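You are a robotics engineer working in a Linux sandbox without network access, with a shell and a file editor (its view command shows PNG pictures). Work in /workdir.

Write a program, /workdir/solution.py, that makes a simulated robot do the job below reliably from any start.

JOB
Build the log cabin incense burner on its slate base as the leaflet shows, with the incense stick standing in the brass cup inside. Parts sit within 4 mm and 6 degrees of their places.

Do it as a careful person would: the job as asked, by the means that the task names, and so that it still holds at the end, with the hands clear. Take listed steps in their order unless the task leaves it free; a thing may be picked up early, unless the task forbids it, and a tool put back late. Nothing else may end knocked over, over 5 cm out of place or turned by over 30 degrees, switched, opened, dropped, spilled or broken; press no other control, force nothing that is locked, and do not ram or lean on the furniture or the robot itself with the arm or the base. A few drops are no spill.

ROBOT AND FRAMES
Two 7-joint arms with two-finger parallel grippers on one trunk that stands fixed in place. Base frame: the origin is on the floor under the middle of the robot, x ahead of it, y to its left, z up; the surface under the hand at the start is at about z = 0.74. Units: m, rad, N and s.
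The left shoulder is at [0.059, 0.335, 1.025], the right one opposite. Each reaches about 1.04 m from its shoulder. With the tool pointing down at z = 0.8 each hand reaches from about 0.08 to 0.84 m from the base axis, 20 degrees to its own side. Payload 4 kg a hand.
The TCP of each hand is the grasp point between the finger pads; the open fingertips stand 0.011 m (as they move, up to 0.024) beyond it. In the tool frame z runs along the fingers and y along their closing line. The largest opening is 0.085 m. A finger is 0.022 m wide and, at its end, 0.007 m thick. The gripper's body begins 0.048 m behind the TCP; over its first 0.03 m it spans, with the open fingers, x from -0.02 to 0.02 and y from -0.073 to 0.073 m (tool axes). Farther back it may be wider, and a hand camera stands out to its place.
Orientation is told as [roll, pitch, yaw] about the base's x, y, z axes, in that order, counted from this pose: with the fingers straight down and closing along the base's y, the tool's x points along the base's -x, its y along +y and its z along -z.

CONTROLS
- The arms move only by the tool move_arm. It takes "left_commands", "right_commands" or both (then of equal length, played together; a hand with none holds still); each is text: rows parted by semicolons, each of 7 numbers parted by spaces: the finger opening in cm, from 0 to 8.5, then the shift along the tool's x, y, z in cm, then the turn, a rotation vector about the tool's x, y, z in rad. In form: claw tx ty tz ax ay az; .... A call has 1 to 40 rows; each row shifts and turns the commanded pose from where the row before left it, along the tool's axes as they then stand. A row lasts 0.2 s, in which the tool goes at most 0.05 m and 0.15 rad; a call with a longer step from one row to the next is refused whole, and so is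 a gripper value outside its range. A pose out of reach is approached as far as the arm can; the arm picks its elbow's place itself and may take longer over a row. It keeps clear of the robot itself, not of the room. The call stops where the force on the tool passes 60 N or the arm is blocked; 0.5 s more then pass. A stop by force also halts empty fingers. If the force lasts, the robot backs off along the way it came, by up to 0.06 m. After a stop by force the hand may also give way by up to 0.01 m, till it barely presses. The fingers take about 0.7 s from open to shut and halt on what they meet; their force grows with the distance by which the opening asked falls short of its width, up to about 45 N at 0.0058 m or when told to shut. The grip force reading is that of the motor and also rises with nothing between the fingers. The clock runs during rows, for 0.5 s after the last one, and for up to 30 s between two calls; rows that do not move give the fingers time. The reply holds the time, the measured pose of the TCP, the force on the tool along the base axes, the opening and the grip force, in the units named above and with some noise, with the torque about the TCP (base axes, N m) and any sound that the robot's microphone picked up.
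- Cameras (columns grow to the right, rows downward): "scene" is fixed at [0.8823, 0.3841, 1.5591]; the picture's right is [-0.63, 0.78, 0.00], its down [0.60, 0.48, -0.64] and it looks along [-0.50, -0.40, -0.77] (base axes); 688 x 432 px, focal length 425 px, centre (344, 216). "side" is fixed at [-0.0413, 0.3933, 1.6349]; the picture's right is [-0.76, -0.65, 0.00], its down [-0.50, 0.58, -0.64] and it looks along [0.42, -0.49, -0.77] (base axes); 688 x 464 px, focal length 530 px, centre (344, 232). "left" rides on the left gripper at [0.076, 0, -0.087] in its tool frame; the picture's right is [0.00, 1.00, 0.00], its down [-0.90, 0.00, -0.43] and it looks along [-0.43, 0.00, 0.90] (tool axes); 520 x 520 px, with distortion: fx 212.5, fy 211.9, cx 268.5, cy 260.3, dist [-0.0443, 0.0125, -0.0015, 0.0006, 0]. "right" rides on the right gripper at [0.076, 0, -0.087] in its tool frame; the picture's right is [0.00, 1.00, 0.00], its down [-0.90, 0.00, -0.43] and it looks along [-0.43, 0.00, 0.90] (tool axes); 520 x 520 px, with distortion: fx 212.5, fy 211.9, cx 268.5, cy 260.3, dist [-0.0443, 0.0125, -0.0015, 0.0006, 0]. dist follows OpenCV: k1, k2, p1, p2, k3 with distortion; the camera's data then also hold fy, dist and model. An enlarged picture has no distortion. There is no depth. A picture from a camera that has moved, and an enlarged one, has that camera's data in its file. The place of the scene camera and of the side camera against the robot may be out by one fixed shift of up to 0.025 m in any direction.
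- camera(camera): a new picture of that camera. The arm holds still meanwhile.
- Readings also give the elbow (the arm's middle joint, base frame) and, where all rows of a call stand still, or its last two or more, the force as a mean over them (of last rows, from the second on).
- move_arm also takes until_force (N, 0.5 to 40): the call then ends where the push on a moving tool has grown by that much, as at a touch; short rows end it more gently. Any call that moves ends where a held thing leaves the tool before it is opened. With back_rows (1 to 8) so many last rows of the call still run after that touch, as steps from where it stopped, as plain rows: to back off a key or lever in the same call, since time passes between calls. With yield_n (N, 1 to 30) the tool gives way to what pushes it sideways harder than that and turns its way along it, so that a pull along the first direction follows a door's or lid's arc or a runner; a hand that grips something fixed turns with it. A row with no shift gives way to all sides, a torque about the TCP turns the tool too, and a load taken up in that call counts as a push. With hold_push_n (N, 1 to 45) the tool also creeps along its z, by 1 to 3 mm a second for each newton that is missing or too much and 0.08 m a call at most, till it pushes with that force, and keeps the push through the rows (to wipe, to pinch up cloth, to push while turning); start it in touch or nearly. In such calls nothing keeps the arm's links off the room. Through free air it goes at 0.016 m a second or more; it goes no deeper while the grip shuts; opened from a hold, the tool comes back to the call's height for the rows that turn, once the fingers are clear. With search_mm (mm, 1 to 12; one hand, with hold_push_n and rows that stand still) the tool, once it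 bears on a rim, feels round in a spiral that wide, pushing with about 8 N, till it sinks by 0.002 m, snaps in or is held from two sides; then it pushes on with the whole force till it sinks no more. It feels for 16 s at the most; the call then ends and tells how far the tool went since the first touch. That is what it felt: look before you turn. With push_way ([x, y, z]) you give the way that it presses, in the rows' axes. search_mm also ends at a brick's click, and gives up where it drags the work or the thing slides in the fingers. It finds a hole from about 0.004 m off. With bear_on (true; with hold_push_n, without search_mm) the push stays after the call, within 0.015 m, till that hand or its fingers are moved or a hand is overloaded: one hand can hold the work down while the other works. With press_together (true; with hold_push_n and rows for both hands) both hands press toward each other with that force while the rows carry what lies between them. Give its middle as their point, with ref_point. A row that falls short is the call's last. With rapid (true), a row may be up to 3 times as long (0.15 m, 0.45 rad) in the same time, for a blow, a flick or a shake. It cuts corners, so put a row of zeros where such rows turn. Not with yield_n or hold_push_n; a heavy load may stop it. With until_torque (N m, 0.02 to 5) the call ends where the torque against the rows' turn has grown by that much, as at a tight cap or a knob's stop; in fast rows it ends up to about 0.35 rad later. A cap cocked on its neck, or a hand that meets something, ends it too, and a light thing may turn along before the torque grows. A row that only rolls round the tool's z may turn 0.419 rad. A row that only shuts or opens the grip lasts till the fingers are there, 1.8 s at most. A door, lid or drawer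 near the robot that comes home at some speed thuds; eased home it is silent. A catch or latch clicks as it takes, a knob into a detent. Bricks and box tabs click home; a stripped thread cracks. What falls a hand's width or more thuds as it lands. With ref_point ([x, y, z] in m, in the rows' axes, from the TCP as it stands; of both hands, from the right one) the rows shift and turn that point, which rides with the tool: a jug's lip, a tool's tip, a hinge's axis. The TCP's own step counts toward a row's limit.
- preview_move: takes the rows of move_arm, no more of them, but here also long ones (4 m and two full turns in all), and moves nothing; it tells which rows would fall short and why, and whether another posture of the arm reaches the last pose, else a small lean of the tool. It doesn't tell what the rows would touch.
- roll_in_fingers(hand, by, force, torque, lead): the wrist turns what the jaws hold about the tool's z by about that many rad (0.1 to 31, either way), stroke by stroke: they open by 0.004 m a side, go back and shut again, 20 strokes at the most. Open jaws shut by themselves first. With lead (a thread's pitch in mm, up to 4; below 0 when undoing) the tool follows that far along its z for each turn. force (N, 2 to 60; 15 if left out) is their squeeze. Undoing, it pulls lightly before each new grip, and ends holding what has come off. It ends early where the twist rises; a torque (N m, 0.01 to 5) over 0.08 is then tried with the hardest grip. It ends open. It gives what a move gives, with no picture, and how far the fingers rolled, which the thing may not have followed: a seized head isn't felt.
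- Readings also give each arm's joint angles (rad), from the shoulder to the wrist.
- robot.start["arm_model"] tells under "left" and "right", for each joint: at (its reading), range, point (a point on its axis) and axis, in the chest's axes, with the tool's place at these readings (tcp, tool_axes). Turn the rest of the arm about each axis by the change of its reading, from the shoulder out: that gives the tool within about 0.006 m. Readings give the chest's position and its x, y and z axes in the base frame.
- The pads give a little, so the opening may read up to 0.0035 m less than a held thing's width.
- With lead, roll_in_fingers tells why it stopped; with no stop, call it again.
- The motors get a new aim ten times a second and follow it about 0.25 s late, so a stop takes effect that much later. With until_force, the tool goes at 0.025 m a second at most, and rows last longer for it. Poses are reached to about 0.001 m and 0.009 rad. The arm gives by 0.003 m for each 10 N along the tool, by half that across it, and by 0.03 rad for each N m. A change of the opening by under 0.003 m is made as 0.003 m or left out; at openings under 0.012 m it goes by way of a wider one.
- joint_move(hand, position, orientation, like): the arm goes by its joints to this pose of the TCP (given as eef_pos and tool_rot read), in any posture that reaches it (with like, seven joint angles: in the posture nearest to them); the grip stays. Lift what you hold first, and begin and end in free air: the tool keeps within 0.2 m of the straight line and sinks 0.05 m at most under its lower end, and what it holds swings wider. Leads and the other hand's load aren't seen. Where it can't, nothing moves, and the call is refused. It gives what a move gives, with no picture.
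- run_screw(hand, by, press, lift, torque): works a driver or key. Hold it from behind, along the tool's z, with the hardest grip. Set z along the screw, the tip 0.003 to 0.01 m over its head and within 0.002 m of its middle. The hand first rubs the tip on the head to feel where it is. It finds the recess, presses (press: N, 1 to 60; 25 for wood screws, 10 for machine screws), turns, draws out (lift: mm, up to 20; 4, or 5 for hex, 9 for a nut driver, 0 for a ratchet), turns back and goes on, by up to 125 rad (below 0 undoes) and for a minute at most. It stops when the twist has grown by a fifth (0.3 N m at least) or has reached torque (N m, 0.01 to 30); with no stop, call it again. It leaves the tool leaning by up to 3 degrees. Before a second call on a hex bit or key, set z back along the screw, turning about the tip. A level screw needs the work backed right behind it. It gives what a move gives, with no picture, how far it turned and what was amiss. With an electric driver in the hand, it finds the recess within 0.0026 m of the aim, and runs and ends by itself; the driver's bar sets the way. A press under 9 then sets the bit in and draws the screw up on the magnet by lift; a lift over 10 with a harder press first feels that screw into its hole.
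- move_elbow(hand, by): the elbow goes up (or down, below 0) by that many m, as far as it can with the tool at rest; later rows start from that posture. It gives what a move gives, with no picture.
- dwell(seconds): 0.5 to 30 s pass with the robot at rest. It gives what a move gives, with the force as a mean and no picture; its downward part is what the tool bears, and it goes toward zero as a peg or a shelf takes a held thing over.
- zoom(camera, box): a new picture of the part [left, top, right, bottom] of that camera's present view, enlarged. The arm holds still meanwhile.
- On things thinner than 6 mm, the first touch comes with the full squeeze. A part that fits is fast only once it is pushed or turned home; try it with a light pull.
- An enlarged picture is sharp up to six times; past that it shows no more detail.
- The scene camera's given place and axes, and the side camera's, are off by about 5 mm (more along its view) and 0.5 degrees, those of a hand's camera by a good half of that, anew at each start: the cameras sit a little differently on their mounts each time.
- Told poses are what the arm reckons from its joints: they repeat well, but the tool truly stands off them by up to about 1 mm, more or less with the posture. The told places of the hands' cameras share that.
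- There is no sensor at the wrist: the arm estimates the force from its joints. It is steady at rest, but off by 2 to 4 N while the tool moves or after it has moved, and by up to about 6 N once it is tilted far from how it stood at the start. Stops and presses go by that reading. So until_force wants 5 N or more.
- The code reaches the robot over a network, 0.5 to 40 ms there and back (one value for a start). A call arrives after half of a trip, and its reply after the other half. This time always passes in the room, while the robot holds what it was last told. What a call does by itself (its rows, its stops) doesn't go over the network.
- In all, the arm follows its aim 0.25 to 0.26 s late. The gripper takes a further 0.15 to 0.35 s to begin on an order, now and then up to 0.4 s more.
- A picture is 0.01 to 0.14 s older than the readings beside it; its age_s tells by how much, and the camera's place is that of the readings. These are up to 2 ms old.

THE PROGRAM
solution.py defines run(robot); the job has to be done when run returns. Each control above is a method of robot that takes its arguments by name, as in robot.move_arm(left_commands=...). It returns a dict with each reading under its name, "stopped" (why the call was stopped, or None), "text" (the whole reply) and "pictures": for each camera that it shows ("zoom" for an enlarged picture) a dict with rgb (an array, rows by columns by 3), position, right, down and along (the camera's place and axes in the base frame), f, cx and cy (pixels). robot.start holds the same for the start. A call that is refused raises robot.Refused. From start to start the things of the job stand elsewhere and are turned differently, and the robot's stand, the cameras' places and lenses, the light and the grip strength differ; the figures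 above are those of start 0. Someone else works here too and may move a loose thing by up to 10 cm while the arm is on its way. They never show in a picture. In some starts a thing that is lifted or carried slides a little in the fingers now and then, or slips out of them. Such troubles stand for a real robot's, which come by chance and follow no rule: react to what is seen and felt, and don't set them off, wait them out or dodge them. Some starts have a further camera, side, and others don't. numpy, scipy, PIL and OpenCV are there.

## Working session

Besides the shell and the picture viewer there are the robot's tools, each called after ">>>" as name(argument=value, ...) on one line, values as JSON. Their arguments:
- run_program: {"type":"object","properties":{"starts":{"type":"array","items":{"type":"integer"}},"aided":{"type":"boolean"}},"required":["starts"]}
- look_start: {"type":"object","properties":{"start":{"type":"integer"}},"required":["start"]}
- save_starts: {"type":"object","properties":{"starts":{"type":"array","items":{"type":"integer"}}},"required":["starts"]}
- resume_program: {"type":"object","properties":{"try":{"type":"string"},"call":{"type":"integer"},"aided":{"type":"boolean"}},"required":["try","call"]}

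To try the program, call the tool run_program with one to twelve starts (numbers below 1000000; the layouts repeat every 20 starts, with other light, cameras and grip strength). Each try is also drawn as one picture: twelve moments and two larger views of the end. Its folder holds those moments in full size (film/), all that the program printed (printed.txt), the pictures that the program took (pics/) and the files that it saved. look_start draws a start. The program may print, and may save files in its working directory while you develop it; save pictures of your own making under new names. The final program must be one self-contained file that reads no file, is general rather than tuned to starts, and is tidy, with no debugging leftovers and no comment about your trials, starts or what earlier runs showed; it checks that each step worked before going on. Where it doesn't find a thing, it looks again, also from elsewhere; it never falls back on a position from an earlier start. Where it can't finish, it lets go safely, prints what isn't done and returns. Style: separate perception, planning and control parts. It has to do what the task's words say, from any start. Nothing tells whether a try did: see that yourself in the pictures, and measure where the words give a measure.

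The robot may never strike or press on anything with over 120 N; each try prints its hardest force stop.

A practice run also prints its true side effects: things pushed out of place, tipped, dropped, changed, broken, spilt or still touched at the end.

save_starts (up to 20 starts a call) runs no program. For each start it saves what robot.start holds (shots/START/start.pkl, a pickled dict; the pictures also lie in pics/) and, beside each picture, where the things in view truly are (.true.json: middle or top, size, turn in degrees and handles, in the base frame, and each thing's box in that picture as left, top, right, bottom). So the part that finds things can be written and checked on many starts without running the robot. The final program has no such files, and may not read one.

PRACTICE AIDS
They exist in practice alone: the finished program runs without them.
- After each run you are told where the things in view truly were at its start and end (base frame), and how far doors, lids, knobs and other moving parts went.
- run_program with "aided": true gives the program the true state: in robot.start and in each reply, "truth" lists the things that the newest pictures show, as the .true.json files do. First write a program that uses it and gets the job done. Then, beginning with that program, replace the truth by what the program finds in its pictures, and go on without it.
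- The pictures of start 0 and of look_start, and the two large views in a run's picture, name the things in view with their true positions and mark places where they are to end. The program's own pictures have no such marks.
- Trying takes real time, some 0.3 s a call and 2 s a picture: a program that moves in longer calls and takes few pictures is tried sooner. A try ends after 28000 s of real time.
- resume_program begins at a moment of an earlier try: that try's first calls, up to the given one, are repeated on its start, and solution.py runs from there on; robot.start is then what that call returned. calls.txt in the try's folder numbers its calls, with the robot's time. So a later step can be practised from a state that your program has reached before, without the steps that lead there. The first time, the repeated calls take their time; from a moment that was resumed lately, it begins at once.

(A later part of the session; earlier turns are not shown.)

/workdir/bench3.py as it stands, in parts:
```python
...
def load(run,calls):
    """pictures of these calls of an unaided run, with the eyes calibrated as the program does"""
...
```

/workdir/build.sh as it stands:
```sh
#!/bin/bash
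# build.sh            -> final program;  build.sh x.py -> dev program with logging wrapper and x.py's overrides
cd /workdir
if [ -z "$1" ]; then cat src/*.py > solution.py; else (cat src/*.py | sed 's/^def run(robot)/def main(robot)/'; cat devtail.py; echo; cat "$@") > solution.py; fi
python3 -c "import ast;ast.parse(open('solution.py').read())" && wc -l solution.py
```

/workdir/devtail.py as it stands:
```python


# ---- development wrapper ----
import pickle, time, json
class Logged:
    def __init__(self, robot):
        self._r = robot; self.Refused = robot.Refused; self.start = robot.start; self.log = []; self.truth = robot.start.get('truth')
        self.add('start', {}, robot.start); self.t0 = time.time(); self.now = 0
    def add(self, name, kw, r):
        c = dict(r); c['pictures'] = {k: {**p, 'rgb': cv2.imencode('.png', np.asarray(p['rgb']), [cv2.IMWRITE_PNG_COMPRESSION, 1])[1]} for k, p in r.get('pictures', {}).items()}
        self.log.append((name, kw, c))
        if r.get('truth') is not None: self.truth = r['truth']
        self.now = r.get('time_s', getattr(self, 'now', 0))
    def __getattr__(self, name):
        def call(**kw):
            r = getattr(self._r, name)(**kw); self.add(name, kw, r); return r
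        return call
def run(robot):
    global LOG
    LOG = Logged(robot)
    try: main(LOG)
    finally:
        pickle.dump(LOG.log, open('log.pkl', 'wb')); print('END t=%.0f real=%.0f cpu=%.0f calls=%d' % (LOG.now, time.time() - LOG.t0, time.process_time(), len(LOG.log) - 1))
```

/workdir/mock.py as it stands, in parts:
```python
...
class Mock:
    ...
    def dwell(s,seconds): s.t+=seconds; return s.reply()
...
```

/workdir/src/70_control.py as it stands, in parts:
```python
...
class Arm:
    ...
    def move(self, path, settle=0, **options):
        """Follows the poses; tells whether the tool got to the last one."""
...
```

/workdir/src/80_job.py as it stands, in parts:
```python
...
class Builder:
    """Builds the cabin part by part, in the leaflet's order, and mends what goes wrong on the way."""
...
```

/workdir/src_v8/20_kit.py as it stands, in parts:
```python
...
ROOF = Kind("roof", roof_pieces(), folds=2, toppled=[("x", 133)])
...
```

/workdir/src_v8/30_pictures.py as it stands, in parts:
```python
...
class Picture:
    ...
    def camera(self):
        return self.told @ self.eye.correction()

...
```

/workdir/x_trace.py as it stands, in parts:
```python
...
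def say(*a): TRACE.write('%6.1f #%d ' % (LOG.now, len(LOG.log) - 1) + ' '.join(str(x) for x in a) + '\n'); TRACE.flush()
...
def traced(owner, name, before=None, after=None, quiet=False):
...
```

View /tmp/m.png

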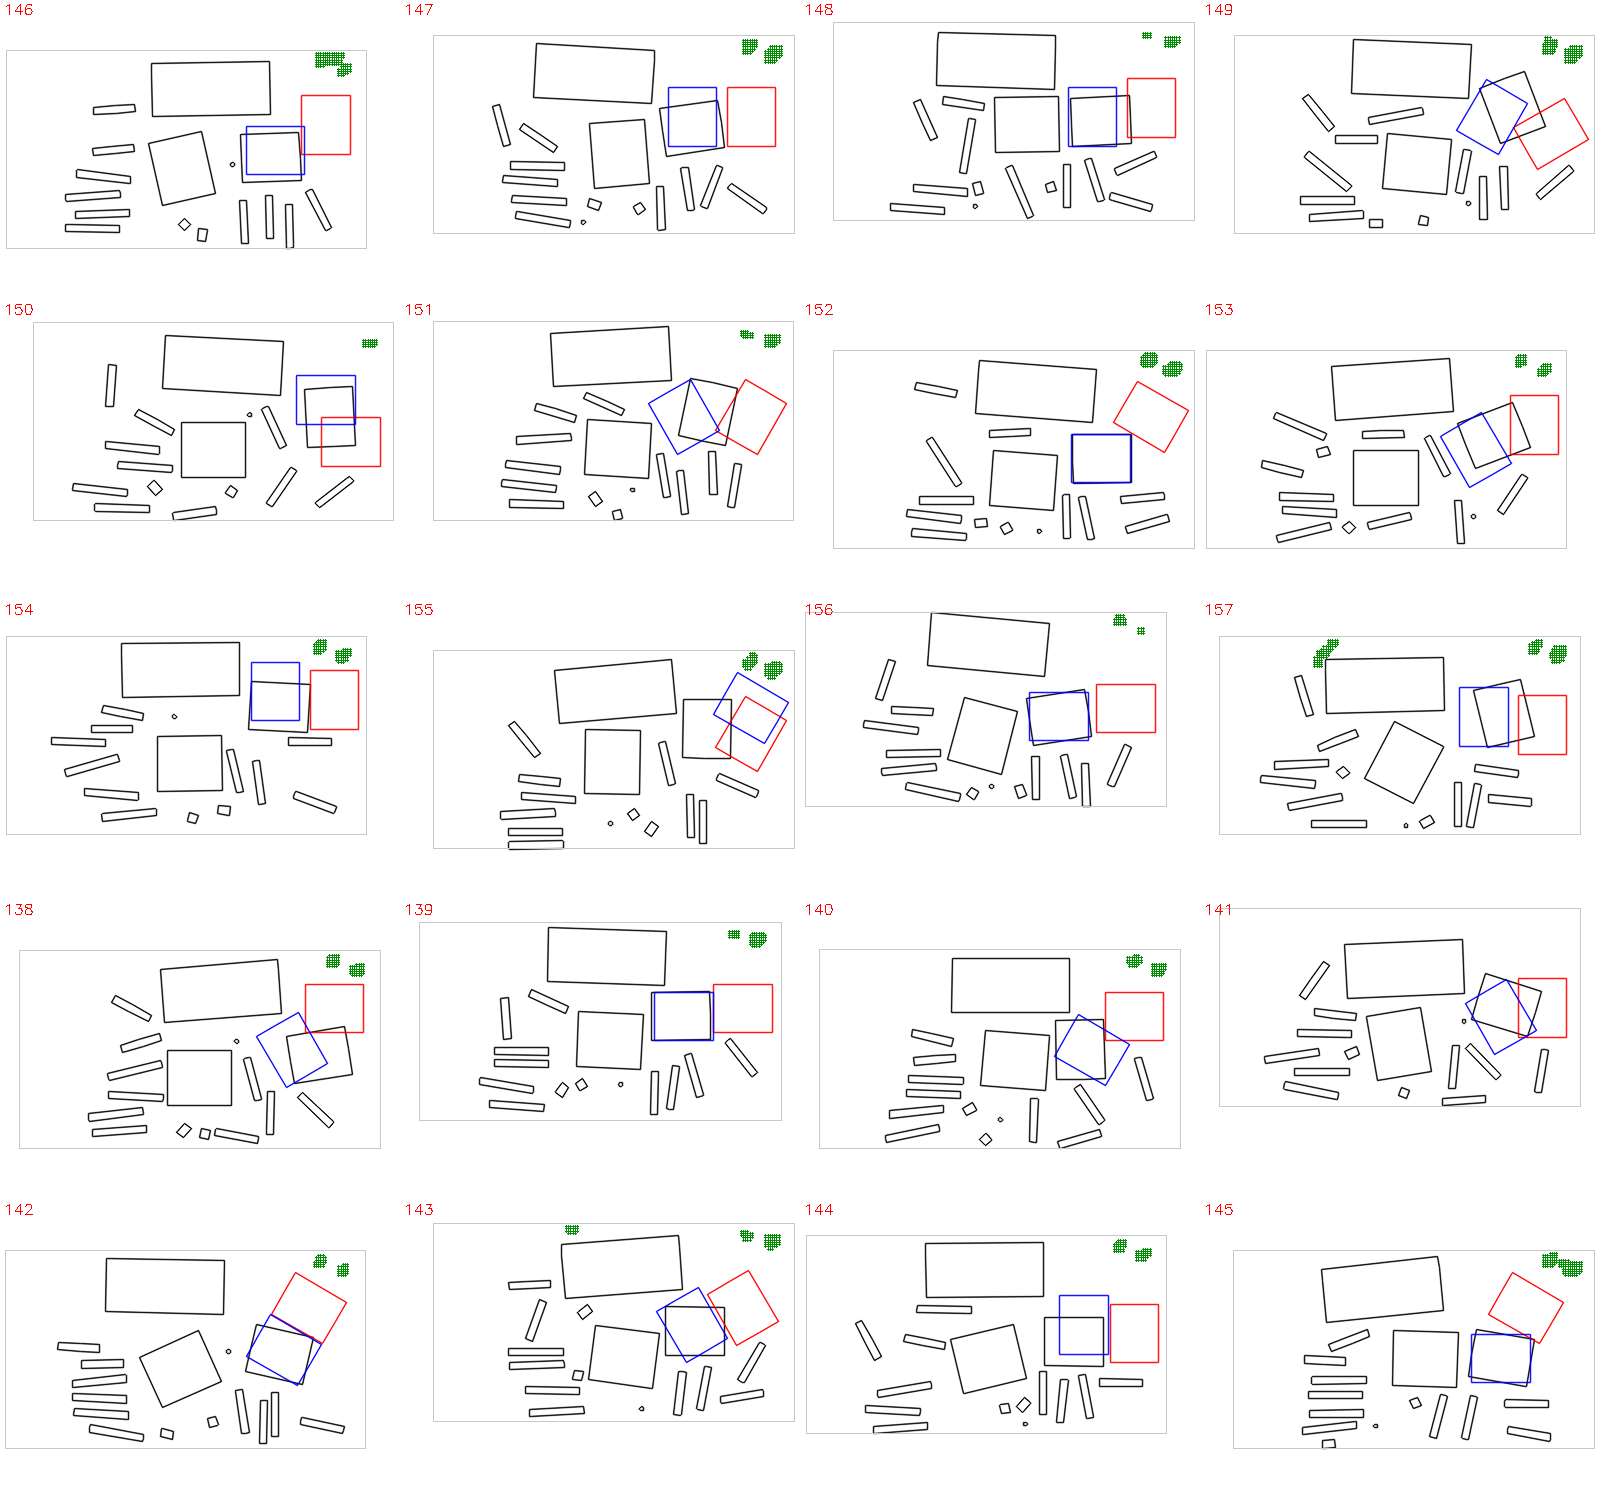

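```bash
cd /workdir && cp -r src src_v9 && ./build.sh x_trace.py
```

```text
2323 solution.py
```

>>> run_program(starts=[166,165,170,171,172,173,174,175,176,177,178,179])

```text
start 166: the program ran to its end; ended at 450 s after 301 calls; force stops 0; side effects: none; picture: runs/035_start166/film.png
truly, at the start (base frame, m): slate base middle [0.506, 0.064, 0.754], turned 13.0 degrees; incense stick middle [0.519, -0.117, 0.755], turned -152.0 degrees; short notched log middle [0.357, -0.426, 0.753], turned -153.0 degrees; long notched log middle [0.293, 0.383, 0.753], turned -91.0 degrees; short notched log middle [0.312, -0.158, 0.753], turned 3.0 degrees; long notched log middle [0.343, 0.348, 0.753], turned -88.0 degrees; short notched log middle [0.332, -0.25, 0.753], turned 2.0 degrees; long notched log middle [0.409, 0.382, 0.753], turned -86.0 degrees; short notched log middle [0.296, -0.322, 0.753], turned 2.0 degrees; long notched log middle [0.476, 0.344, 0.753], turned -97.0 degrees; cabin gable middle [0.572, 0.309, 0.772], turned 96.0 degrees; cabin gable middle [0.717, 0.306, 0.772], turned 94.0 degrees; cabin doorway middle [0.267, -0.009, 0.768], turned 173.0 degrees; cabin roof middle [0.545, -0.252, 0.786], turned -87.0 degrees; stone chimney middle [0.306, 0.055, 0.757], turned -135.0 degrees; log cabin leaflet middle [0.791, -0.039, 0.873], turned -89.0 degrees
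truly, at the end (base frame, m): slate base middle [0.506, 0.064, 0.754], turned 13.0 degrees; incense stick middle [0.503, 0.077, 0.774], turned -128.0 degrees; short notched log middle [0.435, 0.061, 0.795], turned -77.0 degrees; long notched log middle [0.493, 0.125, 0.808], turned -167.0 degrees; short notched log middle [0.571, 0.092, 0.769], turned 103.0 degrees; long notched log middle [0.515, 0.028, 0.808], turned -167.0 degrees; short notched log middle [0.435, 0.062, 0.769], turned -77.0 degrees; long notched log middle [0.492, 0.125, 0.782], turned 13.0 degrees; short notched log middle [0.571, 0.092, 0.795], turned 103.0 degrees; long notched log middle [0.514, 0.028, 0.782], turned -168.0 degrees; cabin gable middle [0.435, 0.062, 0.84], turned -77.0 degrees; cabin gable middle [0.572, 0.092, 0.84], turned 103.0 degrees; cabin doorway middle [0.521, -0.002, 0.784], turned 12.0 degrees; cabin roof middle [0.504, 0.077, 0.861], turned 13.0 degrees; stone chimney middle [0.504, 0.078, 0.91], turned -77.0 degrees
the cabin is built
END t=450 real=945 cpu=69 calls=301

start 165: the program ran to its end; ended at 770 s after 427 calls; force stops 0; side effects: none; picture: runs/035_start165/film.png
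truly, at the start (base frame, m): slate base middle [0.538, -0.089, 0.754], turned -92.0 degrees; incense stick middle [0.299, 0.088, 0.755], turned 25.0 degrees; short notched log middle [0.334, -0.138, 0.753], turned 165.0 degrees; long notched log middle [0.291, 0.252, 0.753], turned -84.0 degrees; short notched log middle [0.329, -0.248, 0.753], turned -11.0 degrees; long notched log middle [0.342, 0.23, 0.753], turned -90.0 degrees; short notched log middle [0.272, -0.461, 0.753], turned -100.0 degrees; long notched log middle [0.41, 0.232, 0.753], turned -89.0 degrees; short notched log middle [0.38, -0.452, 0.753], turned 89.0 degrees; long notched log middle [0.462, 0.219, 0.753], turned -90.0 degrees; cabin gable middle [0.533, 0.267, 0.772], turned -93.0 degrees; cabin gable middle [0.604, 0.181, 0.772], turned 111.0 degrees; cabin doorway middle [0.235, 0.255, 0.768], turned 92.0 degrees; cabin roof middle [0.544, -0.361, 0.786], turned -100.0 degrees; stone chimney middle [0.382, -0.055, 0.757], turned -67.0 degrees; log cabin leaflet middle [0.787, 0.063, 0.873], turned -84.0 degrees
truly, at the end (base frame, m): slate base middle [0.538, -0.089, 0.754], turned -92.0 degrees; incense stick middle [0.553, -0.09, 0.774], turned -28.0 degrees; short notched log middle [0.555, -0.019, 0.769], turned 178.0 degrees; long notched log middle [0.502, -0.087, 0.782], turned -92.0 degrees; short notched log middle [0.549, -0.159, 0.769], turned -2.0 degrees; long notched log middle [0.603, -0.09, 0.782], turned -92.0 degrees; short notched log middle [0.55, -0.158, 0.795], turned 178.0 degrees; long notched log middle [0.603, -0.09, 0.808], turned -92.0 degrees; short notched log middle [0.555, -0.018, 0.795], turned 178.0 degrees; long notched log middle [0.503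, -0.086, 0.808], turned 88.0 degrees; cabin gable middle [0.551, -0.158, 0.84], turned 178.0 degrees; cabin gable middle [0.555, -0.018, 0.84], turned 178.0 degrees; cabin doorway middle [0.473, -0.087, 0.784], turned -93.0 degrees; cabin roof middle [0.553, -0.088, 0.861], turned -92.0 degrees; stone chimney middle [0.554, -0.088, 0.91], turned 178.0 degrees
the long log slipped out of the fingers; looking again
the short log slipped out of the fingers; looking again
the chimney slipped out of the fingers; looking again
the cabin is built
END t=770 real=1525 cpu=227 calls=427

start 170: the program ran to its end; ended at 439 s after 300 calls; force stops 0; side effects: none; picture: runs/035_start170/film.png
truly, at the start (base frame, m): slate base middle [0.572, -0.05, 0.754], turned -90.0 degrees; incense stick middle [0.697, -0.18, 0.755], turned -158.0 degrees; short notched log middle [0.343, 0.016, 0.753], turned -80.0 degrees; long notched log middle [0.364, 0.276, 0.753], turned 88.0 degrees; short notched log middle [0.652, -0.265, 0.753], turned -155.0 degrees; long notched log middle [0.428, 0.355, 0.753], turned -97.0 degrees; short notched log middle [0.44, -0.292, 0.753], turned -35.0 degrees; long notched log middle [0.511, 0.195, 0.753], turned 86.0 degrees; short notched log middle [0.421, -0.481, 0.753], turned 128.0 degrees; long notched log middle [0.58, 0.239, 0.753], turned -96.0 degrees; cabin gable middle [0.67, 0.159, 0.772], turned 61.0 degrees; cabin gable middle [0.802, 0.316, 0.772], turned -5.0 degrees; cabin doorway middle [0.437, 0.16, 0.768], turned -139.0 degrees; cabin roof middle [0.688, -0.465, 0.786], turned -177.0 degrees; stone chimney middle [0.422, -0.114, 0.757], turned -32.0 degrees
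truly, at the end (base frame, m): slate base middle [0.572, -0.05, 0.754], turned -90.0 degrees; incense stick middle [0.585, -0.05, 0.774], turned -145.0 degrees; short notched log middle [0.585, 0.02, 0.769], turned 180.0 degrees; long notched log middle [0.536, -0.05, 0.808], turned 90.0 degrees; short notched log middle [0.586, -0.12, 0.769], turned -180.0 degrees; long notched log middle [0.636, -0.05, 0.808], turned -90.0 degrees; short notched log middle [0.586, 0.02, 0.795], turned 0.0 degrees; long notched log middle [0.536, -0.05, 0.782], turned 90.0 degrees; short notched log middle [0.586, -0.12, 0.795], turned -180.0 degrees; long notched log middle [0.636, -0.049, 0.782], turned -90.0 degrees; cabin gable middle [0.586, 0.021, 0.84], turned 0.0 degrees; cabin gable middle [0.585, -0.12, 0.84], turned 0.0 degrees; cabin doorway middle [0.505, -0.05, 0.784], turned -90.0 degrees; cabin roof middle [0.585, -0.05, 0.861], turned -90.0 degrees; stone chimney middle [0.585, -0.05, 0.91], turned 0.0 degrees
the cabin is built
END t=439 real=896 cpu=70 calls=300

start 171: the program ran to its end; ended at 466 s after 306 calls; force stops 0; side effects: none; picture: runs/035_start171/film.png
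truly, at the start (base frame, m): slate base middle [0.574, -0.066, 0.754], turned 87.0 degrees; incense stick middle [0.427, -0.117, 0.755], turned 24.0 degrees; short notched log middle [0.479, -0.227, 0.753], turned 10.0 degrees; long notched log middle [0.377, 0.226, 0.753], turned -92.0 degrees; short notched log middle [0.419, -0.294, 0.753], turned 7.0 degrees; long notched log middle [0.442, 0.253, 0.753], turned -96.0 degrees; short notched log middle [0.489, -0.403, 0.753], turned 2.0 degrees; long notched log middle [0.509, 0.239, 0.753], turned -97.0 degrees; short notched log middle [0.444, -0.48, 0.753], turned 171.0 degrees; long notched log middle [0.61, 0.2, 0.753], turned -86.0 degrees; cabin gable middle [0.704, 0.157, 0.772], turned 73.0 degrees; cabin gable middle [0.735, -0.015, 0.772], turned 66.0 degrees; cabin doorway middle [0.396, 0.014, 0.768], turned 34.0 degrees; cabin roof middle [0.706, -0.387, 0.786], turned 168.0 degrees; stone chimney middle [0.338, -0.064, 0.757], turned 105.0 degrees
truly, at the end (base frame, m): slate base middle [0.574, -0.066, 0.754], turned 87.0 degrees; incense stick middle [0.561, -0.065, 0.774], turned 48.0 degrees; short notched log middle [0.565, 0.006, 0.769], turned -3.0 degrees; long notched log middle [0.511, -0.061, 0.782], turned -93.0 degrees; short notched log middle [0.565, 0.006, 0.795], turned -3.0 degrees; long notched log middle [0.612, -0.067, 0.808], turned -93.0 degrees; short notched log middle [0.557, -0.134, 0.769], turned -3.0 degrees; long notched log middle [0.611, -0.067, 0.782], turned -93.0 degrees; short notched log middle [0.558, -0.134, 0.795], turned 177.0 degrees; long notched log middle [0.511, -0.062, 0.808], turned -93.0 degrees; cabin gable middle [0.565, 0.006, 0.84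], turned -3.0 degrees; cabin gable middle [0.558, -0.134, 0.84], turned -3.0 degrees; cabin doorway middle [0.64, -0.068, 0.784], turned 87.0 degrees; cabin roof middle [0.562, -0.064, 0.861], turned -93.0 degrees; stone chimney middle [0.561, -0.064, 0.91], turned 87.0 degrees
the cabin is built
END t=466 real=958 cpu=88 calls=306

start 172: the program ran to its end; ended at 477 s after 321 calls; force stops 0; side effects: none; picture: runs/035_start172/film.png
truly, at the start (base frame, m): slate base middle [0.464, -0.085, 0.754], turned -94.0 degrees; incense stick middle [0.282, -0.14, 0.755], turned 93.0 degrees; short notched log middle [0.334, -0.237, 0.753], turned 2.0 degrees; long notched log middle [0.269, 0.218, 0.753], turned -95.0 degrees; short notched log middle [0.329, -0.309, 0.753], turned -167.0 degrees; long notched log middle [0.336, 0.235, 0.753], turned -97.0 degrees; short notched log middle [0.401, -0.51, 0.753], turned 95.0 degrees; long notched log middle [0.392, 0.191, 0.753], turned -90.0 degrees; short notched log middle [0.307, -0.527, 0.753], turned -74.0 degrees; long notched log middle [0.529, 0.2, 0.753], turned -148.0 degrees; cabin gable middle [0.633, -0.036, 0.772], turned 92.0 degrees; cabin gable middle [0.787, 0.228, 0.772], turned 78.0 degrees; cabin doorway middle [0.312, 0.068, 0.768], turned -86.0 degrees; cabin roof middle [0.541, -0.365, 0.786], turned -89.0 degrees; stone chimney middle [0.292, -0.022, 0.757], turned 31.0 degrees; log cabin leaflet middle [0.781, -0.129, 0.873], turned -94.0 degrees
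truly, at the end (base frame, m): slate base middle [0.464, -0.085, 0.754], turned -94.0 degrees; incense stick middle [0.478, -0.086, 0.774], turned 139.0 degrees; short notched log middle [0.482, -0.016, 0.769], turned -4.0 degrees; long notched log middle [0.528, -0.09, 0.782], turned -94.0 degrees; short notched log middle [0.483, -0.016, 0.795], turned 176.0 degrees; long notched log middle [0.428, -0.082, 0.808], turned -94.0 degrees; short notched log middle [0.473, -0.156, 0.769], turned 176.0 degrees; long notched log middle [0.428, -0.082, 0.782], turned -94.0 degrees; short notched log middle [0.473, -0.156, 0.795], turned -4.0 degrees; long notched log middle [0.528, -0.09, 0.808], turned -94.0 degrees; cabin gable middle [0.482, -0.016, 0.84], turned -4.0 degrees; cabin gable middle [0.472, -0.155, 0.84], turned -4.0 degrees; cabin doorway middle [0.398, -0.081, 0.784], turned -94.0 degrees; cabin roof middle [0.477, -0.086, 0.861], turned -94.0 degrees; stone chimney middle [0.477, -0.086, 0.91], turned -4.0 degrees
the long log is not where it was; looking again
the cabin is built
END t=477 real=979 cpu=86 calls=321

start 173: the program ran to its end; ended at 436 s after 298 calls; force stops 0; side effects: none; picture: runs/035_start173/film.png
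truly, at the start (base frame, m): slate base middle [0.472, 0.05, 0.754], turned -90.0 degrees; incense stick middle [0.334, -0.262, 0.755], turned 75.0 degrees; short notched log middle [0.318, 0.038, 0.753], turned 104.0 degrees; long notched log middle [0.278, 0.344, 0.753], turned -76.0 degrees; short notched log middle [0.315, -0.212, 0.753], turned 3.0 degrees; long notched log middle [0.353, 0.324, 0.753], turned -94.0 degrees; short notched log middle [0.551, -0.132, 0.753], turned -153.0 degrees; long notched log middle [0.404, 0.334, 0.753], turned -92.0 degrees; short notched log middle [0.414, -0.403, 0.753], turned -34.0 degrees; long notched log middle [0.658, 0.358, 0.753], turned 67.0 degrees; cabin gable middle [0.506, 0.422, 0.772], turned 77.0 degrees; cabin gable middle [0.628, 0.06, 0.772], turned 91.0 degrees; cabin doorway middle [0.565, 0.274, 0.768], turned -74.0 degrees; cabin roof middle [0.624, -0.335, 0.786], turned 112.0 degrees; stone chimney middle [0.297, 0.182, 0.757], turned 42.0 degrees; log cabin leaflet middle [0.79, 0.027, 0.873], turned -86.0 degrees
truly, at the end (base frame, m): slate base middle [0.472, 0.05, 0.754], turned -90.0 degrees; incense stick middle [0.485, 0.049, 0.774], turned 119.0 degrees; short notched log middle [0.486, -0.021, 0.795], turned 0.0 degrees; long notched log middle [0.536, 0.05, 0.808], turned -90.0 degrees; short notched log middle [0.484, 0.119, 0.769], turned 0.0 degrees; long notched log middle [0.436, 0.05, 0.808], turned -90.0 degrees; short notched log middle [0.485, -0.02, 0.769], turned 180.0 degrees; long notched log middle [0.435, 0.049, 0.782], turned -90.0 degrees; short notched log middle [0.486, 0.119, 0.795], turned 0.0 degrees; long notched log middle [0.535, 0.05, 0.782], turned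 90.0 degrees; cabin gable middle [0.486, -0.021, 0.84], turned 0.0 degrees; cabin gable middle [0.487, 0.119, 0.84], turned 0.0 degrees; cabin doorway middle [0.406, 0.049, 0.784], turned -90.0 degrees; cabin roof middle [0.486, 0.049, 0.861], turned 90.0 degrees; stone chimney middle [0.486, 0.05, 0.91], turned 0.0 degrees
the cabin is built
END t=436 real=927 cpu=75 calls=298

start 174: the program ran to its end; ended at 593 s after 357 calls; force stops 0; side effects: none; picture: runs/035_start174/film.png
truly, at the start (base frame, m): slate base middle [0.524, 0.038, 0.754], turned -89.0 degrees; incense stick middle [0.691, 0.092, 0.755], turned 12.0 degrees; short notched log middle [0.601, -0.391, 0.753], turned 90.0 degrees; long notched log middle [0.342, 0.254, 0.753], turned -84.0 degrees; short notched log middle [0.456, -0.209, 0.753], turned 8.0 degrees; long notched log middle [0.601, 0.435, 0.753], turned 87.0 degrees; short notched log middle [0.384, -0.409, 0.753], turned -111.0 degrees; long notched log middle [0.415, 0.318, 0.753], turned -95.0 degrees; short notched log middle [0.496, -0.124, 0.753], turned -167.0 degrees; long notched log middle [0.517, 0.387, 0.753], turned 106.0 degrees; cabin gable middle [0.705, 0.277, 0.772], turned 80.0 degrees; cabin gable middle [0.648, 0.315, 0.772], turned -90.0 degrees; cabin doorway middle [0.356, -0.085, 0.768], turned 81.0 degrees; cabin roof middle [0.725, -0.284, 0.786], turned -93.0 degrees; stone chimney middle [0.328, 0.028, 0.757], turned -17.0 degrees
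truly, at the end (base frame, m): slate base middle [0.524, 0.038, 0.754], turned -89.0 degrees; incense stick middle [0.538, 0.038, 0.774], turned 6.0 degrees; short notched log middle [0.538, 0.109, 0.795], turned -180.0 degrees; long notched log middle [0.488, 0.039, 0.808], turned -90.0 degrees; short notched log middle [0.537, 0.108, 0.769], turned 0.0 degrees; long notched log middle [0.588, 0.039, 0.782], turned 90.0 degrees; short notched log middle [0.539, -0.031, 0.795], turned -179.0 degrees; long notched log middle [0.589, 0.04, 0.808], turned -90.0 degrees; short notched log middle [0.539, -0.032, 0.769], turned -179.0 degrees; long notched log middle [0.488, 0.038, 0.782], turned 91.0 degrees; cabin gable middle [0.539, -0.031, 0.84], turned 0.0 degrees; cabin gable middle [0.538, 0.109, 0.84], turned -179.0 degrees; cabin doorway middle [0.458, 0.038, 0.784], turned -89.0 degrees; cabin roof middle [0.539, 0.039, 0.861], turned -90.0 degrees; stone chimney middle [0.538, 0.039, 0.91], turned 0.0 degrees
the short log is not where it was; looking again
the cabin is built
END t=593 real=1200 cpu=125 calls=357

start 175: the program ran to its end; ended at 503 s after 325 calls; force stops 0; side effects: none; picture: runs/035_start175/film.png
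truly, at the start (base frame, m): slate base middle [0.53, -0.046, 0.754], turned 179.0 degrees; incense stick middle [0.31, -0.037, 0.755], turned 82.0 degrees; short notched log middle [0.524, -0.239, 0.753], turned -166.0 degrees; long notched log middle [0.28, 0.23, 0.753], turned -90.0 degrees; short notched log middle [0.337, -0.324, 0.753], turned 1.0 degrees; long notched log middle [0.229, 0.229, 0.753], turned 90.0 degrees; short notched log middle [0.316, -0.368, 0.753], turned 0.0 degrees; long notched log middle [0.402, 0.183, 0.753], turned -94.0 degrees; short notched log middle [0.445, -0.491, 0.753], turned 67.0 degrees; long notched log middle [0.345, 0.256, 0.753], turned 93.0 degrees; cabin gable middle [0.465, 0.214, 0.772], turned 84.0 degrees; cabin gable middle [0.611, 0.267, 0.772], turned 39.0 degrees; cabin doorway middle [0.29, -0.186, 0.768], turned -35.0 degrees; cabin roof middle [0.648, -0.382, 0.786], turned -1.0 degrees; stone chimney middle [0.341, -0.121, 0.757], turned 126.0 degrees; log cabin leaflet middle [0.78, -0.056, 0.873], turned -85.0 degrees
truly, at the end (base frame, m): slate base middle [0.53, -0.046, 0.754], turned 179.0 degrees; incense stick middle [0.53, -0.06, 0.774], turned 114.0 degrees; short notched log middle [0.46, -0.058, 0.769], turned -92.0 degrees; long notched log middle [0.528, -0.109, 0.808], turned 178.0 degrees; short notched log middle [0.46, -0.058, 0.795], turned 89.0 degrees; long notched log middle [0.531, -0.009, 0.808], turned -2.0 degrees; short notched log middle [0.6, -0.061, 0.795], turned 89.0 degrees; long notched log middle [0.531, -0.009, 0.782], turned 179.0 degrees; short notched log middle [0.6, -0.061, 0.769], turned 89.0 degrees; long notched log middle [0.529, -0.11, 0.782],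 turned -1.0 degrees; cabin gable middle [0.459, -0.057, 0.84], turned 89.0 degrees; cabin gable middle [0.599, -0.062, 0.84], turned 88.0 degrees; cabin doorway middle [0.531, 0.021, 0.784], turned 179.0 degrees; cabin roof middle [0.53, -0.059, 0.861], turned -2.0 degrees; stone chimney middle [0.53, -0.059, 0.91], turned 178.0 degrees
the short log is not where it was; looking again
the cabin is built
END t=503 real=1041 cpu=94 calls=325

start 176: the program ran to its end; ended at 488 s after 319 calls; force stops 0; side effects: none; picture: runs/035_start176/film.png
truly, at the start (base frame, m): slate base middle [0.622, 0.061, 0.754], turned -15.0 degrees; incense stick middle [0.441, 0.03, 0.755], turned 81.0 degrees; short notched log middle [0.472, -0.129, 0.753], turned 1.0 degrees; long notched log middle [0.423, 0.239, 0.753], turned -103.0 degrees; short notched log middle [0.477, -0.244, 0.753], turned 13.0 degrees; long notched log middle [0.502, 0.324, 0.753], turned -85.0 degrees; short notched log middle [0.446, -0.306, 0.753], turned -178.0 degrees; long notched log middle [0.559, 0.308, 0.753], turned -89.0 degrees; short notched log middle [0.515, -0.426, 0.753], turned -24.0 degrees; long notched log middle [0.652, 0.388, 0.753], turned 82.0 degrees; cabin gable middle [0.712, 0.313, 0.772], turned -93.0 degrees; cabin gable middle [0.822, 0.407, 0.772], turned -19.0 degrees; cabin doorway middle [0.424, -0.074, 0.768], turned -160.0 degrees; cabin roof middle [0.688, -0.211, 0.786], turned -81.0 degrees; stone chimney middle [0.417, 0.096, 0.757], turned -34.0 degrees
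truly, at the end (base frame, m): slate base middle [0.622, 0.061, 0.754], turned -15.0 degrees; incense stick middle [0.626, 0.074, 0.774], turned 87.0 degrees; short notched log middle [0.558, 0.092, 0.769], turned 75.0 degrees; long notched log middle [0.639, 0.122, 0.808], turned 165.0 degrees; short notched log middle [0.694, 0.055, 0.769], turned -105.0 degrees; long notched log middle [0.613, 0.025, 0.808], turned 165.0 degrees; short notched log middle [0.694, 0.056, 0.795], turned 75.0 degrees; long notched log middle [0.639, 0.122, 0.782], turned -15.0 degrees; short notched log middle [0.559, 0.092, 0.795], turned 75.0 degrees; long notched log middle [0.613, 0.026, 0.782], turned -15.0 degrees; cabin gable middle [0.559, 0.092, 0.84], turned -105.0 degrees; cabin gable middle [0.694, 0.056, 0.84], turned -105.0 degrees; cabin doorway middle [0.605, -0.004, 0.784], turned -15.0 degrees; cabin roof middle [0.626, 0.074, 0.861], turned -15.0 degrees; stone chimney middle [0.626, 0.074, 0.91], turned -15.0 degrees
the short log is not where it was; looking again
the cabin is built
END t=488 real=1013 cpu=86 calls=319

start 177: the program ran to its end; ended at 451 s after 300 calls; force stops 0; side effects: none; picture: runs/035_start177/film.png
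truly, at the start (base frame, m): slate base middle [0.524, -0.015, 0.754], turned 152.0 degrees; incense stick middle [0.3, -0.021, 0.755], turned -75.0 degrees; short notched log middle [0.376, -0.208, 0.753], turned 0.0 degrees; long notched log middle [0.306, 0.218, 0.753], turned -90.0 degrees; short notched log middle [0.373, -0.263, 0.753], turned 169.0 degrees; long notched log middle [0.385, 0.302, 0.753], turned -79.0 degrees; short notched log middle [0.496, -0.345, 0.753], turned 82.0 degrees; long notched log middle [0.457, 0.4, 0.753], turned 84.0 degrees; short notched log middle [0.392, -0.392, 0.753], turned -95.0 degrees; long notched log middle [0.518, 0.351, 0.753], turned 93.0 degrees; cabin gable middle [0.604, 0.223, 0.772], turned -68.0 degrees; cabin gable middle [0.763, 0.343, 0.772], turned 16.0 degrees; cabin doorway middle [0.316, -0.097, 0.768], turned -60.0 degrees; cabin roof middle [0.701, -0.37, 0.786], turned -166.0 degrees; stone chimney middle [0.489, 0.203, 0.757], turned -48.0 degrees
truly, at the end (base frame, m): slate base middle [0.524, -0.015, 0.754], turned 152.0 degrees; incense stick middle [0.519, -0.028, 0.774], turned -30.0 degrees; short notched log middle [0.58, -0.06, 0.769], turned 62.0 degrees; long notched log middle [0.495, -0.072, 0.808], turned 152.0 degrees; short notched log middle [0.456, 0.006, 0.769], turned -118.0 degrees; long notched log middle [0.542, 0.017, 0.808], turned 152.0 degrees; short notched log middle [0.58, -0.06, 0.795], turned 62.0 degrees; long notched log middle [0.542, 0.017, 0.782], turned -28.0 degrees; short notched log middle [0.456, 0.005, 0.795], turned -118.0 degrees; long notched log middle [0.495, -0.071, 0.782], turned -28.0 degrees; cabin gable middle [0.456, 0.005, 0.84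], turned -118.0 degrees; cabin gable middle [0.58, -0.06, 0.84], turned -118.0 degrees; cabin doorway middle [0.556, 0.044, 0.784], turned 152.0 degrees; cabin roof middle [0.518, -0.027, 0.861], turned 152.0 degrees; stone chimney middle [0.518, -0.027, 0.91], turned -28.0 degrees
the cabin is built
END t=451 real=940 cpu=70 calls=300

start 178: the program ran to its end; ended at 568 s after 354 calls; force stops 0; side effects: none; picture: runs/035_start178/film.png
truly, at the start (base frame, m): slate base middle [0.471, 0.0, 0.754], turned -90.0 degrees; incense stick middle [0.602, -0.133, 0.755], turned 133.0 degrees; short notched log middle [0.264, -0.133, 0.753], turned 79.0 degrees; long notched log middle [0.282, 0.286, 0.753], turned 95.0 degrees; short notched log middle [0.346, -0.253, 0.753], turned 178.0 degrees; long notched log middle [0.342, 0.3, 0.753], turned -83.0 degrees; short notched log middle [0.467, -0.189, 0.753], turned 14.0 degrees; long notched log middle [0.404, 0.228, 0.753], turned -93.0 degrees; short notched log middle [0.358, -0.415, 0.753], turned -133.0 degrees; long notched log middle [0.498, 0.232, 0.753], turned -76.0 degrees; cabin gable middle [0.596, 0.209, 0.772], turned 106.0 degrees; cabin gable middle [0.718, 0.243, 0.772], turned 62.0 degrees; cabin doorway middle [0.284, 0.056, 0.768], turned -40.0 degrees; cabin roof middle [0.553, -0.428, 0.786], turned 99.0 degrees; stone chimney middle [0.271, -0.019, 0.757], turned -11.0 degrees; log cabin leaflet middle [0.782, -0.077, 0.873], turned -85.0 degrees
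truly, at the end (base frame, m): slate base middle [0.472, 0.0, 0.754], turned -90.0 degrees; incense stick middle [0.485, 0.0, 0.774], turned 157.0 degrees; short notched log middle [0.485, 0.069, 0.769], turned 180.0 degrees; long notched log middle [0.435, 0.0, 0.808], turned 90.0 degrees; short notched log middle [0.486, -0.07, 0.795], turned -180.0 degrees; long notched log middle [0.535, 0.0, 0.808], turned 90.0 degrees; short notched log middle [0.485, -0.071, 0.769], turned 0.0 degrees; long notched log middle [0.435, -0.001, 0.782], turned -90.0 degrees; short notched log middle [0.485, 0.07, 0.795], turned 0.0 degrees; long notched log middle [0.535, -0.001, 0.782], turned -90.0 degrees; cabin gable middle [0.485, 0.069, 0.84], turned 0.0 degrees; cabin gable middle [0.485, -0.071, 0.84], turned 0.0 degrees; cabin doorway middle [0.405, 0.0, 0.784], turned -90.0 degrees; cabin roof middle [0.485, -0.001, 0.861], turned 90.0 degrees; stone chimney middle [0.485, 0.0, 0.91], turned 0.0 degrees
the long log slipped out of the fingers; looking again
the cabin is built
END t=568 real=1144 cpu=118 calls=354

start 179: the program ran to its end; ended at 464 s after 305 calls; force stops 0; side effects: none; picture: runs/035_start179/film.png
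truly, at the start (base frame, m): slate base middle [0.605, -0.035, 0.754], turned -92.0 degrees; incense stick middle [0.447, -0.074, 0.755], turned 63.0 degrees; short notched log middle [0.417, -0.194, 0.753], turned -1.0 degrees; long notched log middle [0.372, 0.297, 0.753], turned -94.0 degrees; short notched log middle [0.435, -0.26, 0.753], turned -9.0 degrees; long notched log middle [0.444, 0.334, 0.753], turned -100.0 degrees; short notched log middle [0.479, -0.336, 0.753], turned 16.0 degrees; long notched log middle [0.523, 0.281, 0.753], turned -91.0 degrees; short notched log middle [0.543, -0.504, 0.753], turned -142.0 degrees; long notched log middle [0.566, 0.28, 0.753], turned -90.0 degrees; cabin gable middle [0.744, 0.184, 0.772], turned 66.0 degrees; cabin gable middle [0.683, 0.336, 0.772], turned 4.0 degrees; cabin doorway middle [0.428, 0.136, 0.768], turned -33.0 degrees; cabin roof middle [0.692, -0.288, 0.786], turned -89.0 degrees; stone chimney middle [0.447, 0.068, 0.757], turned 31.0 degrees
truly, at the end (base frame, m): slate base middle [0.605, -0.035, 0.754], turned -92.0 degrees; incense stick middle [0.619, -0.036, 0.774], turned 99.0 degrees; short notched log middle [0.623, 0.035, 0.769], turned -3.0 degrees; long notched log middle [0.669, -0.038, 0.782], turned 88.0 degrees; short notched log middle [0.622, 0.034, 0.795], turned -3.0 degrees; long notched log middle [0.569, -0.033, 0.782], turned -92.0 degrees; short notched log middle [0.616, -0.105, 0.769], turned -2.0 degrees; long notched log middle [0.67, -0.038, 0.808], turned -92.0 degrees; short notched log middle [0.617, -0.105, 0.795], turned 178.0 degrees; long notched log middle [0.57, -0.033, 0.808], turned -92.0 degrees; cabin gable middle [0.618, -0.106, 0.84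], turned -2.0 degrees; cabin gable middle [0.622, 0.034, 0.84], turned -2.0 degrees; cabin doorway middle [0.539, -0.032, 0.784], turned -92.0 degrees; cabin roof middle [0.62, -0.036, 0.861], turned -92.0 degrees; stone chimney middle [0.62, -0.036, 0.91], turned -2.0 degrees
the cabin is built
END t=464 real=950 cpu=70 calls=305
```

```bash
cd /workdir; cat mkresume.py | cut -c1-260; grep "TROUBLE\|UNWIND\|PUSH\|HANDOVER\|move.*False" runs/035_*/trace.txt | cut -c1-190; awk 'NR>=28 && NR<=70' runs/033_start166/calls.txt | tr '\n' ';'
```

```text
"""mkresume.py RUN CALL [N_SURE] -> x_resume.py: overlay that restores the program's state at that call (dev only)."""
from bench2 import *
import base64,zlib
run,call=sys.argv[1],int(sys.argv[2]); sure=int(sys.argv[3]) if len(sys.argv)>3 else 0
L,P,W,truth,base=load(run,[]); st=dict(L[0][2]); st.pop('truth',None)
st['pictures']={s:{**st['pictures'][s],'rgb':np.zeros((520,520,3),np.uint8)} for s in('left','right')}
eyes={p.side:dict(mount=p.eye.mount,offset=p.eye.offset,error=p.eye.error,white=p.eye.white,table=p.eye.table,pairs=p.eye.pairs[:12]) for p in P.values()}
sc=Scene(); sc.base=base.pose; recent={}
for _,_,r in L[max(call-25,0):call+1]:
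    for t in r.get('truth') or []: recent[(t['name'],tuple(t['centre']))]=t
for f in true_finds([t for t in recent.values() if t.get('tilt',0) in (0,180)]):
    if f.kind in PARTS and not any(clash(f,o) for o in sc.loose): sc.add(f)
built=sorted(set(range(sure))|{SLOTS.index(s) for s in sc.built}); names=lambda fs:[(f.kind.name,f.pose) for f in fs]
loose=names([f for f in sc.loose if lowest(f.kind.solid,f.pose)<0.003]+[t for t in truth if t.kind is LEAFLET])
last=[r for _,_,r in L[:call+1] if 'time_s' in r][-1]
import os
ALL=pickle.load(open('resume.pkl','rb')) if os.path.exists('resume.pkl') else {}
ALL[last['time_s']]=(st,eyes,base.pose,built,loose); pickle.dump(ALL,open('resume.pkl','wb'))
blob=base64.b64encode(zlib.compress(pickle.dumps(ALL))).decode()
open('x_resume.py','w').write(f'''
import base64, zlib
_ALL = pickle.loads(zlib.decompress(base64.b64decode("{blob}")))
_init = Builder.__init__
def _resumed(self, robot):
    r = robot.dwell(seconds=0.5); _st, _eyes, _base, _built, _loose = _ALL[min(_ALL, key=lambda t: abs(t - r['time_s']))]
    robot.start = _st; _init(self, robot); sc = self.scene
    for arm in self.crew.arms:
        vars(arm.eye).update(_eyes[arm.side]); arm.read(r); arm.opening = min(arm.gap, WIDE_OPEN); arm.parked = arm.tool[1, 3] * arm.sign > 0.5
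    sc.base, sc.table, sc.built = _base, arm.eye.table, [SLOTS[k] for k in _built]
    sc.loose = [Find(next(k for k in (LEAFLET, *PARTS) if k.name == n), T) for n, T in _loose]
Builder.__init__ = _resumed
Lookout.survey = lambda self: None
''')
print(built,[n for n,_ in loose])
runs/035_start165/trace.txt: 159.7 #91 TROUBLE the long log slipped out of the fingers [479 98 838] 2.7s after grasp ['stopped in row 10 (left hand): the held thing left the tool; the comma'
runs/035_start165/trace.txt: 326.8 #167 TROUBLE the short log slipped out of the fingers [409 -403 855] 2.6s after grasp ['heard: thud', 'stopped in row 10 (right hand): the held thing left 
runs/035_start165/trace.txt: 473.9 #246 HANDOVER from right
runs/035_start165/trace.txt: 709.5 #385 TROUBLE the chimney slipped out of the fingers [476 -72 942] 3.3s after grasp ['stopped in row 12 (right hand): the held thing left the tool; the comm
runs/035_start172/trace.txt:  93.6 #44   move left False stopped in row 3 (left hand): the force on the tool changed by as much as was asked; the c left [-0.1 -0.1 -6.5] 0.3deg F [-0.9 -1.1 
runs/035_start172/trace.txt: 263.2 #176 TROUBLE the long log is not where it was [529 198 754] 22.7s after grasp []
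runs/035_start174/trace.txt: 186.5 #120 TROUBLE the short log is not where it was [601 -390 753] 23.5s after grasp []
runs/035_start174/trace.txt: 287.8 #165 HANDOVER from right
runs/035_start175/trace.txt: 105.2 #52 TROUBLE the short log is not where it was [524 -239 753] 20.8s after grasp []
runs/035_start176/trace.txt: 191.3 #120 TROUBLE the short log is not where it was [516 -427 753] 25.0s after grasp []
runs/035_start178/trace.txt: 262.1 #175 TROUBLE the long log slipped out of the fingers [368 257 822] 2.1s after grasp ['stopped in row 7 (right hand): the held thing left the tool; the comm
runs/035_start178/trace.txt: 322.0 #198 HANDOVER from left
runs/035_start178/trace.txt: 358.4 #215   move right False stopped in row 1 (right hand): the force on the tool changed by as much as was asked; the  left [-0.2 -0.9 -3.3] 0.2deg F [1.4 -2.5
runs/035_start179/trace.txt:  93.6 #44   move left False stopped in row 3 (left hand): the force on the tool changed by as much as was asked; the c left [-0.3 -0.1 -6.1] 0.3deg F [-0.5 0.4 0
28 54.6 s zoom;29 56.7 s move_arm;30 56.7 s zoom;31 78.7 s move_arm;32 78.7 s zoom;33 79.9 s move_arm;34 84.6 s move_arm;35 87.9 s move_arm;36 87.9 s zoom;37 89.6 s move_arm;38 89.6 s zoom;39 91.4 s move_arm;40 91.4 s zoom;41 93.1 s move_arm;42 93.1 s zoom;43 102.8 s move_arm;44 102.8 s zoom;45 104.7 s move_arm;46 104.8 s zoom;47 106.7 s move_arm;48 106.7 s zoom;49 119.8 s move_arm;50 119.8 s zoom;51 121.8 s move_arm;52 121.8 s zoom;53 123.5 s move_arm;54 123.5 s zoom;55 125.3 s move_arm;56 125.3 s zoom;57 129.5 s move_arm;58 129.5 s zoom;59 131.4 s move_arm;60 131.4 s zoom;61 133.2 s move_arm;62 133.2 s zoom;63 135.1 s move_arm;64 135.1 s zoom;65 140.1 s move_arm;66 140.1 s zoom;67 141.8 s move_arm;68 141.8 s zoom;69 143.6 s move_arm;70 143.6 s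 zoom;
```

```bash
cd /workdir && export OMP_NUM_THREADS=1 && grep -c "move.*False" runs/03[12]_*/trace.txt | grep -v ":0"; grep -B8 -A12 "move.*False" runs/035_start179/trace.txt | cut -c1-220; python3 - <<'E'
import pickle,json,numpy as np
st=pickle.load(open('/workdir/runs/035_start166/log.pkl','rb'))[0][2]
keep={k:st[k] for k in('arm_model','chest position','chest axes')}
txt=json.dumps(keep,default=lambda a:np.asarray(a).tolist())
open('/workdir/x_fresh.py','w').write(f'''
_KEEP = json.loads({txt!r})
_init = Builder.__init__
def _fresh(self, robot):
    st = {{**robot.dwell(seconds=0.5), **_KEEP}}
    st['pictures'] = {{side: robot.camera(camera=side)['pictures'][side] for side in ('left', 'right')}}
    robot.start = st; _init(self, robot)
Builder.__init__ = _fresh
traced(Builder, 'move_roof', before=lambda s, k: say('MOVE ROOF for', k.name))
''')
E
./build.sh x_trace.py x_fresh.py
```

```text
runs/031_start142/trace.txt:3
runs/031_start143/trace.txt:1
runs/032_start152/trace.txt:1
runs/032_start153/trace.txt:1
runs/032_start155/trace.txt:1
  89.9 #39    fit sight_load incense stick s0.94 n62 d [-0.4 -0.1 0.5] [0.1 -0.2 0.0]
  89.9 #39    fit sight_load incense stick s0.95 n62 d [-0.6 -0.1 0.7] [0.1 -0.0 0.0]
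  89.9 #39    fit fit_with_ret incense stick s0.95 n62 d [-0.8 -0.1 0.9] [0.2 0.2 0.0]
  89.9 #40    fit follow_cabin slate base s0.98 n281 d [-0.1 0.4 -0.1] [0.0 -0.0 -0.1]
  91.7 #42    fit sight_load incense stick s0.95 n62 d [-0.1 -0.0 0.2] [0.0 0.1 0.0]
  91.7 #42    fit sight_load incense stick s0.95 n62 d [-0.2 -0.0 0.3] [0.0 0.2 0.0]
  91.7 #42    fit fit_with_ret incense stick s0.95 n62 d [-0.3 -0.0 0.5] [0.1 0.4 0.0]
  91.7 #43    fit follow_cabin slate base s0.98 n507 d [0.3 0.1 -0.1] [-0.0 -0.0 0.0]
  93.6 #44   move left False stopped in row 3 (left hand): the force on the tool changed by as much as was asked; the c left [-0.3 -0.1 -6.1] 0.3deg F [-0.5 0.4 0.4] gap 13.5 sq 16
  95.0 #46    fit sight_load incense stick s0.96 n73 d [-1.0 -0.0 0.4] [0.2 -1.2 0.0]
  95.0 #46    fit sight_load incense stick s0.96 n71 d [-1.1 -0.0 0.5] [0.2 -1.1 -0.0]
  95.0 #46    fit fit_with_ret incense stick s0.96 n70 d [-0.7 -0.0 -0.1] [0.4 -1.7 -0.1]
  95.0 #47    fit follow_cabin slate base s0.98 n507 d [-0.0 -0.1 -0.1] [-0.0 0.0 0.0]
  96.8 #48   move left True  left [0.4 0.2 -0.0] 0.4deg F [-0.9 1.6 1.1] gap 13.5 sq 17
  99.5 #51    fit follow_cabin slate base s0.99 n369 d [0.2 -0.1 0.3] [0.0 -0.0 0.0]
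  99.5 #51    explain incense stick 0.85 [618 -37 773] rNone up[-0.00 0.00 1.00];
  99.5 #51 PICK 0s left short log 0.95 [417 -195 754] r0; of 216 z [-0.00 -0.00 -1.00] open 40 cost 0.7
 102.1 #53    fit fit_with_ret short log s0.99 n371 d [0.3 -0.4 0.2] [0.0 0.0 0.1]
 103.6 #55    fit fit_with_ret short log s0.99 n407 d [0.2 0.1 0.1] [-0.0 0.0 -0.0]
 105.5 #56   move left True  left [0.0 -0.1 0.0] 0.2deg F [0.6 1.0 1.0] gap 39.5 sq 0
 107.3 #57   grasp #2 gap 26.0 sq 16
2332 solution.py
```

>>> resume_program(try="033_start166", call=42)

```text
start 166: the program ran to its end; ended at 1371 s after 687 calls; force stops 0; side effects: none; picture: runs/036_start166/film.png
truly, at the start (base frame, m): slate base middle [0.506, 0.064, 0.754], turned 13.0 degrees; incense stick middle [0.519, -0.117, 0.755], turned -152.0 degrees; short notched log middle [0.357, -0.426, 0.753], turned -153.0 degrees; long notched log middle [0.293, 0.383, 0.753], turned -91.0 degrees; short notched log middle [0.312, -0.158, 0.753], turned 3.0 degrees; long notched log middle [0.343, 0.348, 0.753], turned -88.0 degrees; short notched log middle [0.332, -0.25, 0.753], turned 2.0 degrees; long notched log middle [0.409, 0.382, 0.753], turned -86.0 degrees; short notched log middle [0.296, -0.322, 0.753], turned 2.0 degrees; long notched log middle [0.476, 0.344, 0.753], turned -97.0 degrees; cabin gable middle [0.572, 0.309, 0.772], turned 96.0 degrees; cabin gable middle [0.717, 0.306, 0.772], turned 94.0 degrees; cabin doorway middle [0.267, -0.009, 0.768], turned 173.0 degrees; cabin roof middle [0.545, -0.252, 0.786], turned -87.0 degrees; stone chimney middle [0.306, 0.055, 0.757], turned -135.0 degrees; log cabin leaflet middle [0.791, -0.039, 0.873], turned -89.0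 degrees
truly, at the end (base frame, m): slate base middle [0.506, 0.064, 0.754], turned 13.0 degrees; incense stick middle [0.504, 0.077, 0.774], turned -129.0 degrees; short notched log middle [0.435, 0.062, 0.795], turned -77.0 degrees; long notched log middle [0.492, 0.126, 0.808], turned 13.0 degrees; short notched log middle [0.572, 0.092, 0.769], turned 103.0 degrees; long notched log middle [0.515, 0.028, 0.808], turned -167.0 degrees; short notched log middle [0.435, 0.062, 0.769], turned -78.0 degrees; long notched log middle [0.514, 0.028, 0.782], turned -168.0 degrees; short notched log middle [0.572, 0.092, 0.795], turned 103.0 degrees; long notched log middle [0.492, 0.125, 0.782], turned 12.0 degrees; cabin gable middle [0.571, 0.093, 0.84], turned 103.0 degrees; cabin gable middle [0.434, 0.062, 0.84], turned 103.0 degrees; cabin doorway middle [0.52, -0.001, 0.784], turned 13.0 degrees; cabin roof middle [0.503, 0.077, 0.861], turned 13.0 degrees; stone chimney middle [0.503, 0.078, 0.91], turned -78.0 degrees
the incense stick slipped out of the fingers; looking again
the long log slipped out of the fingers; looking again
the long log slipped out of the fingers; looking again
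the cabin is built
END t=1371 real=2331 cpu=405 calls=687
```

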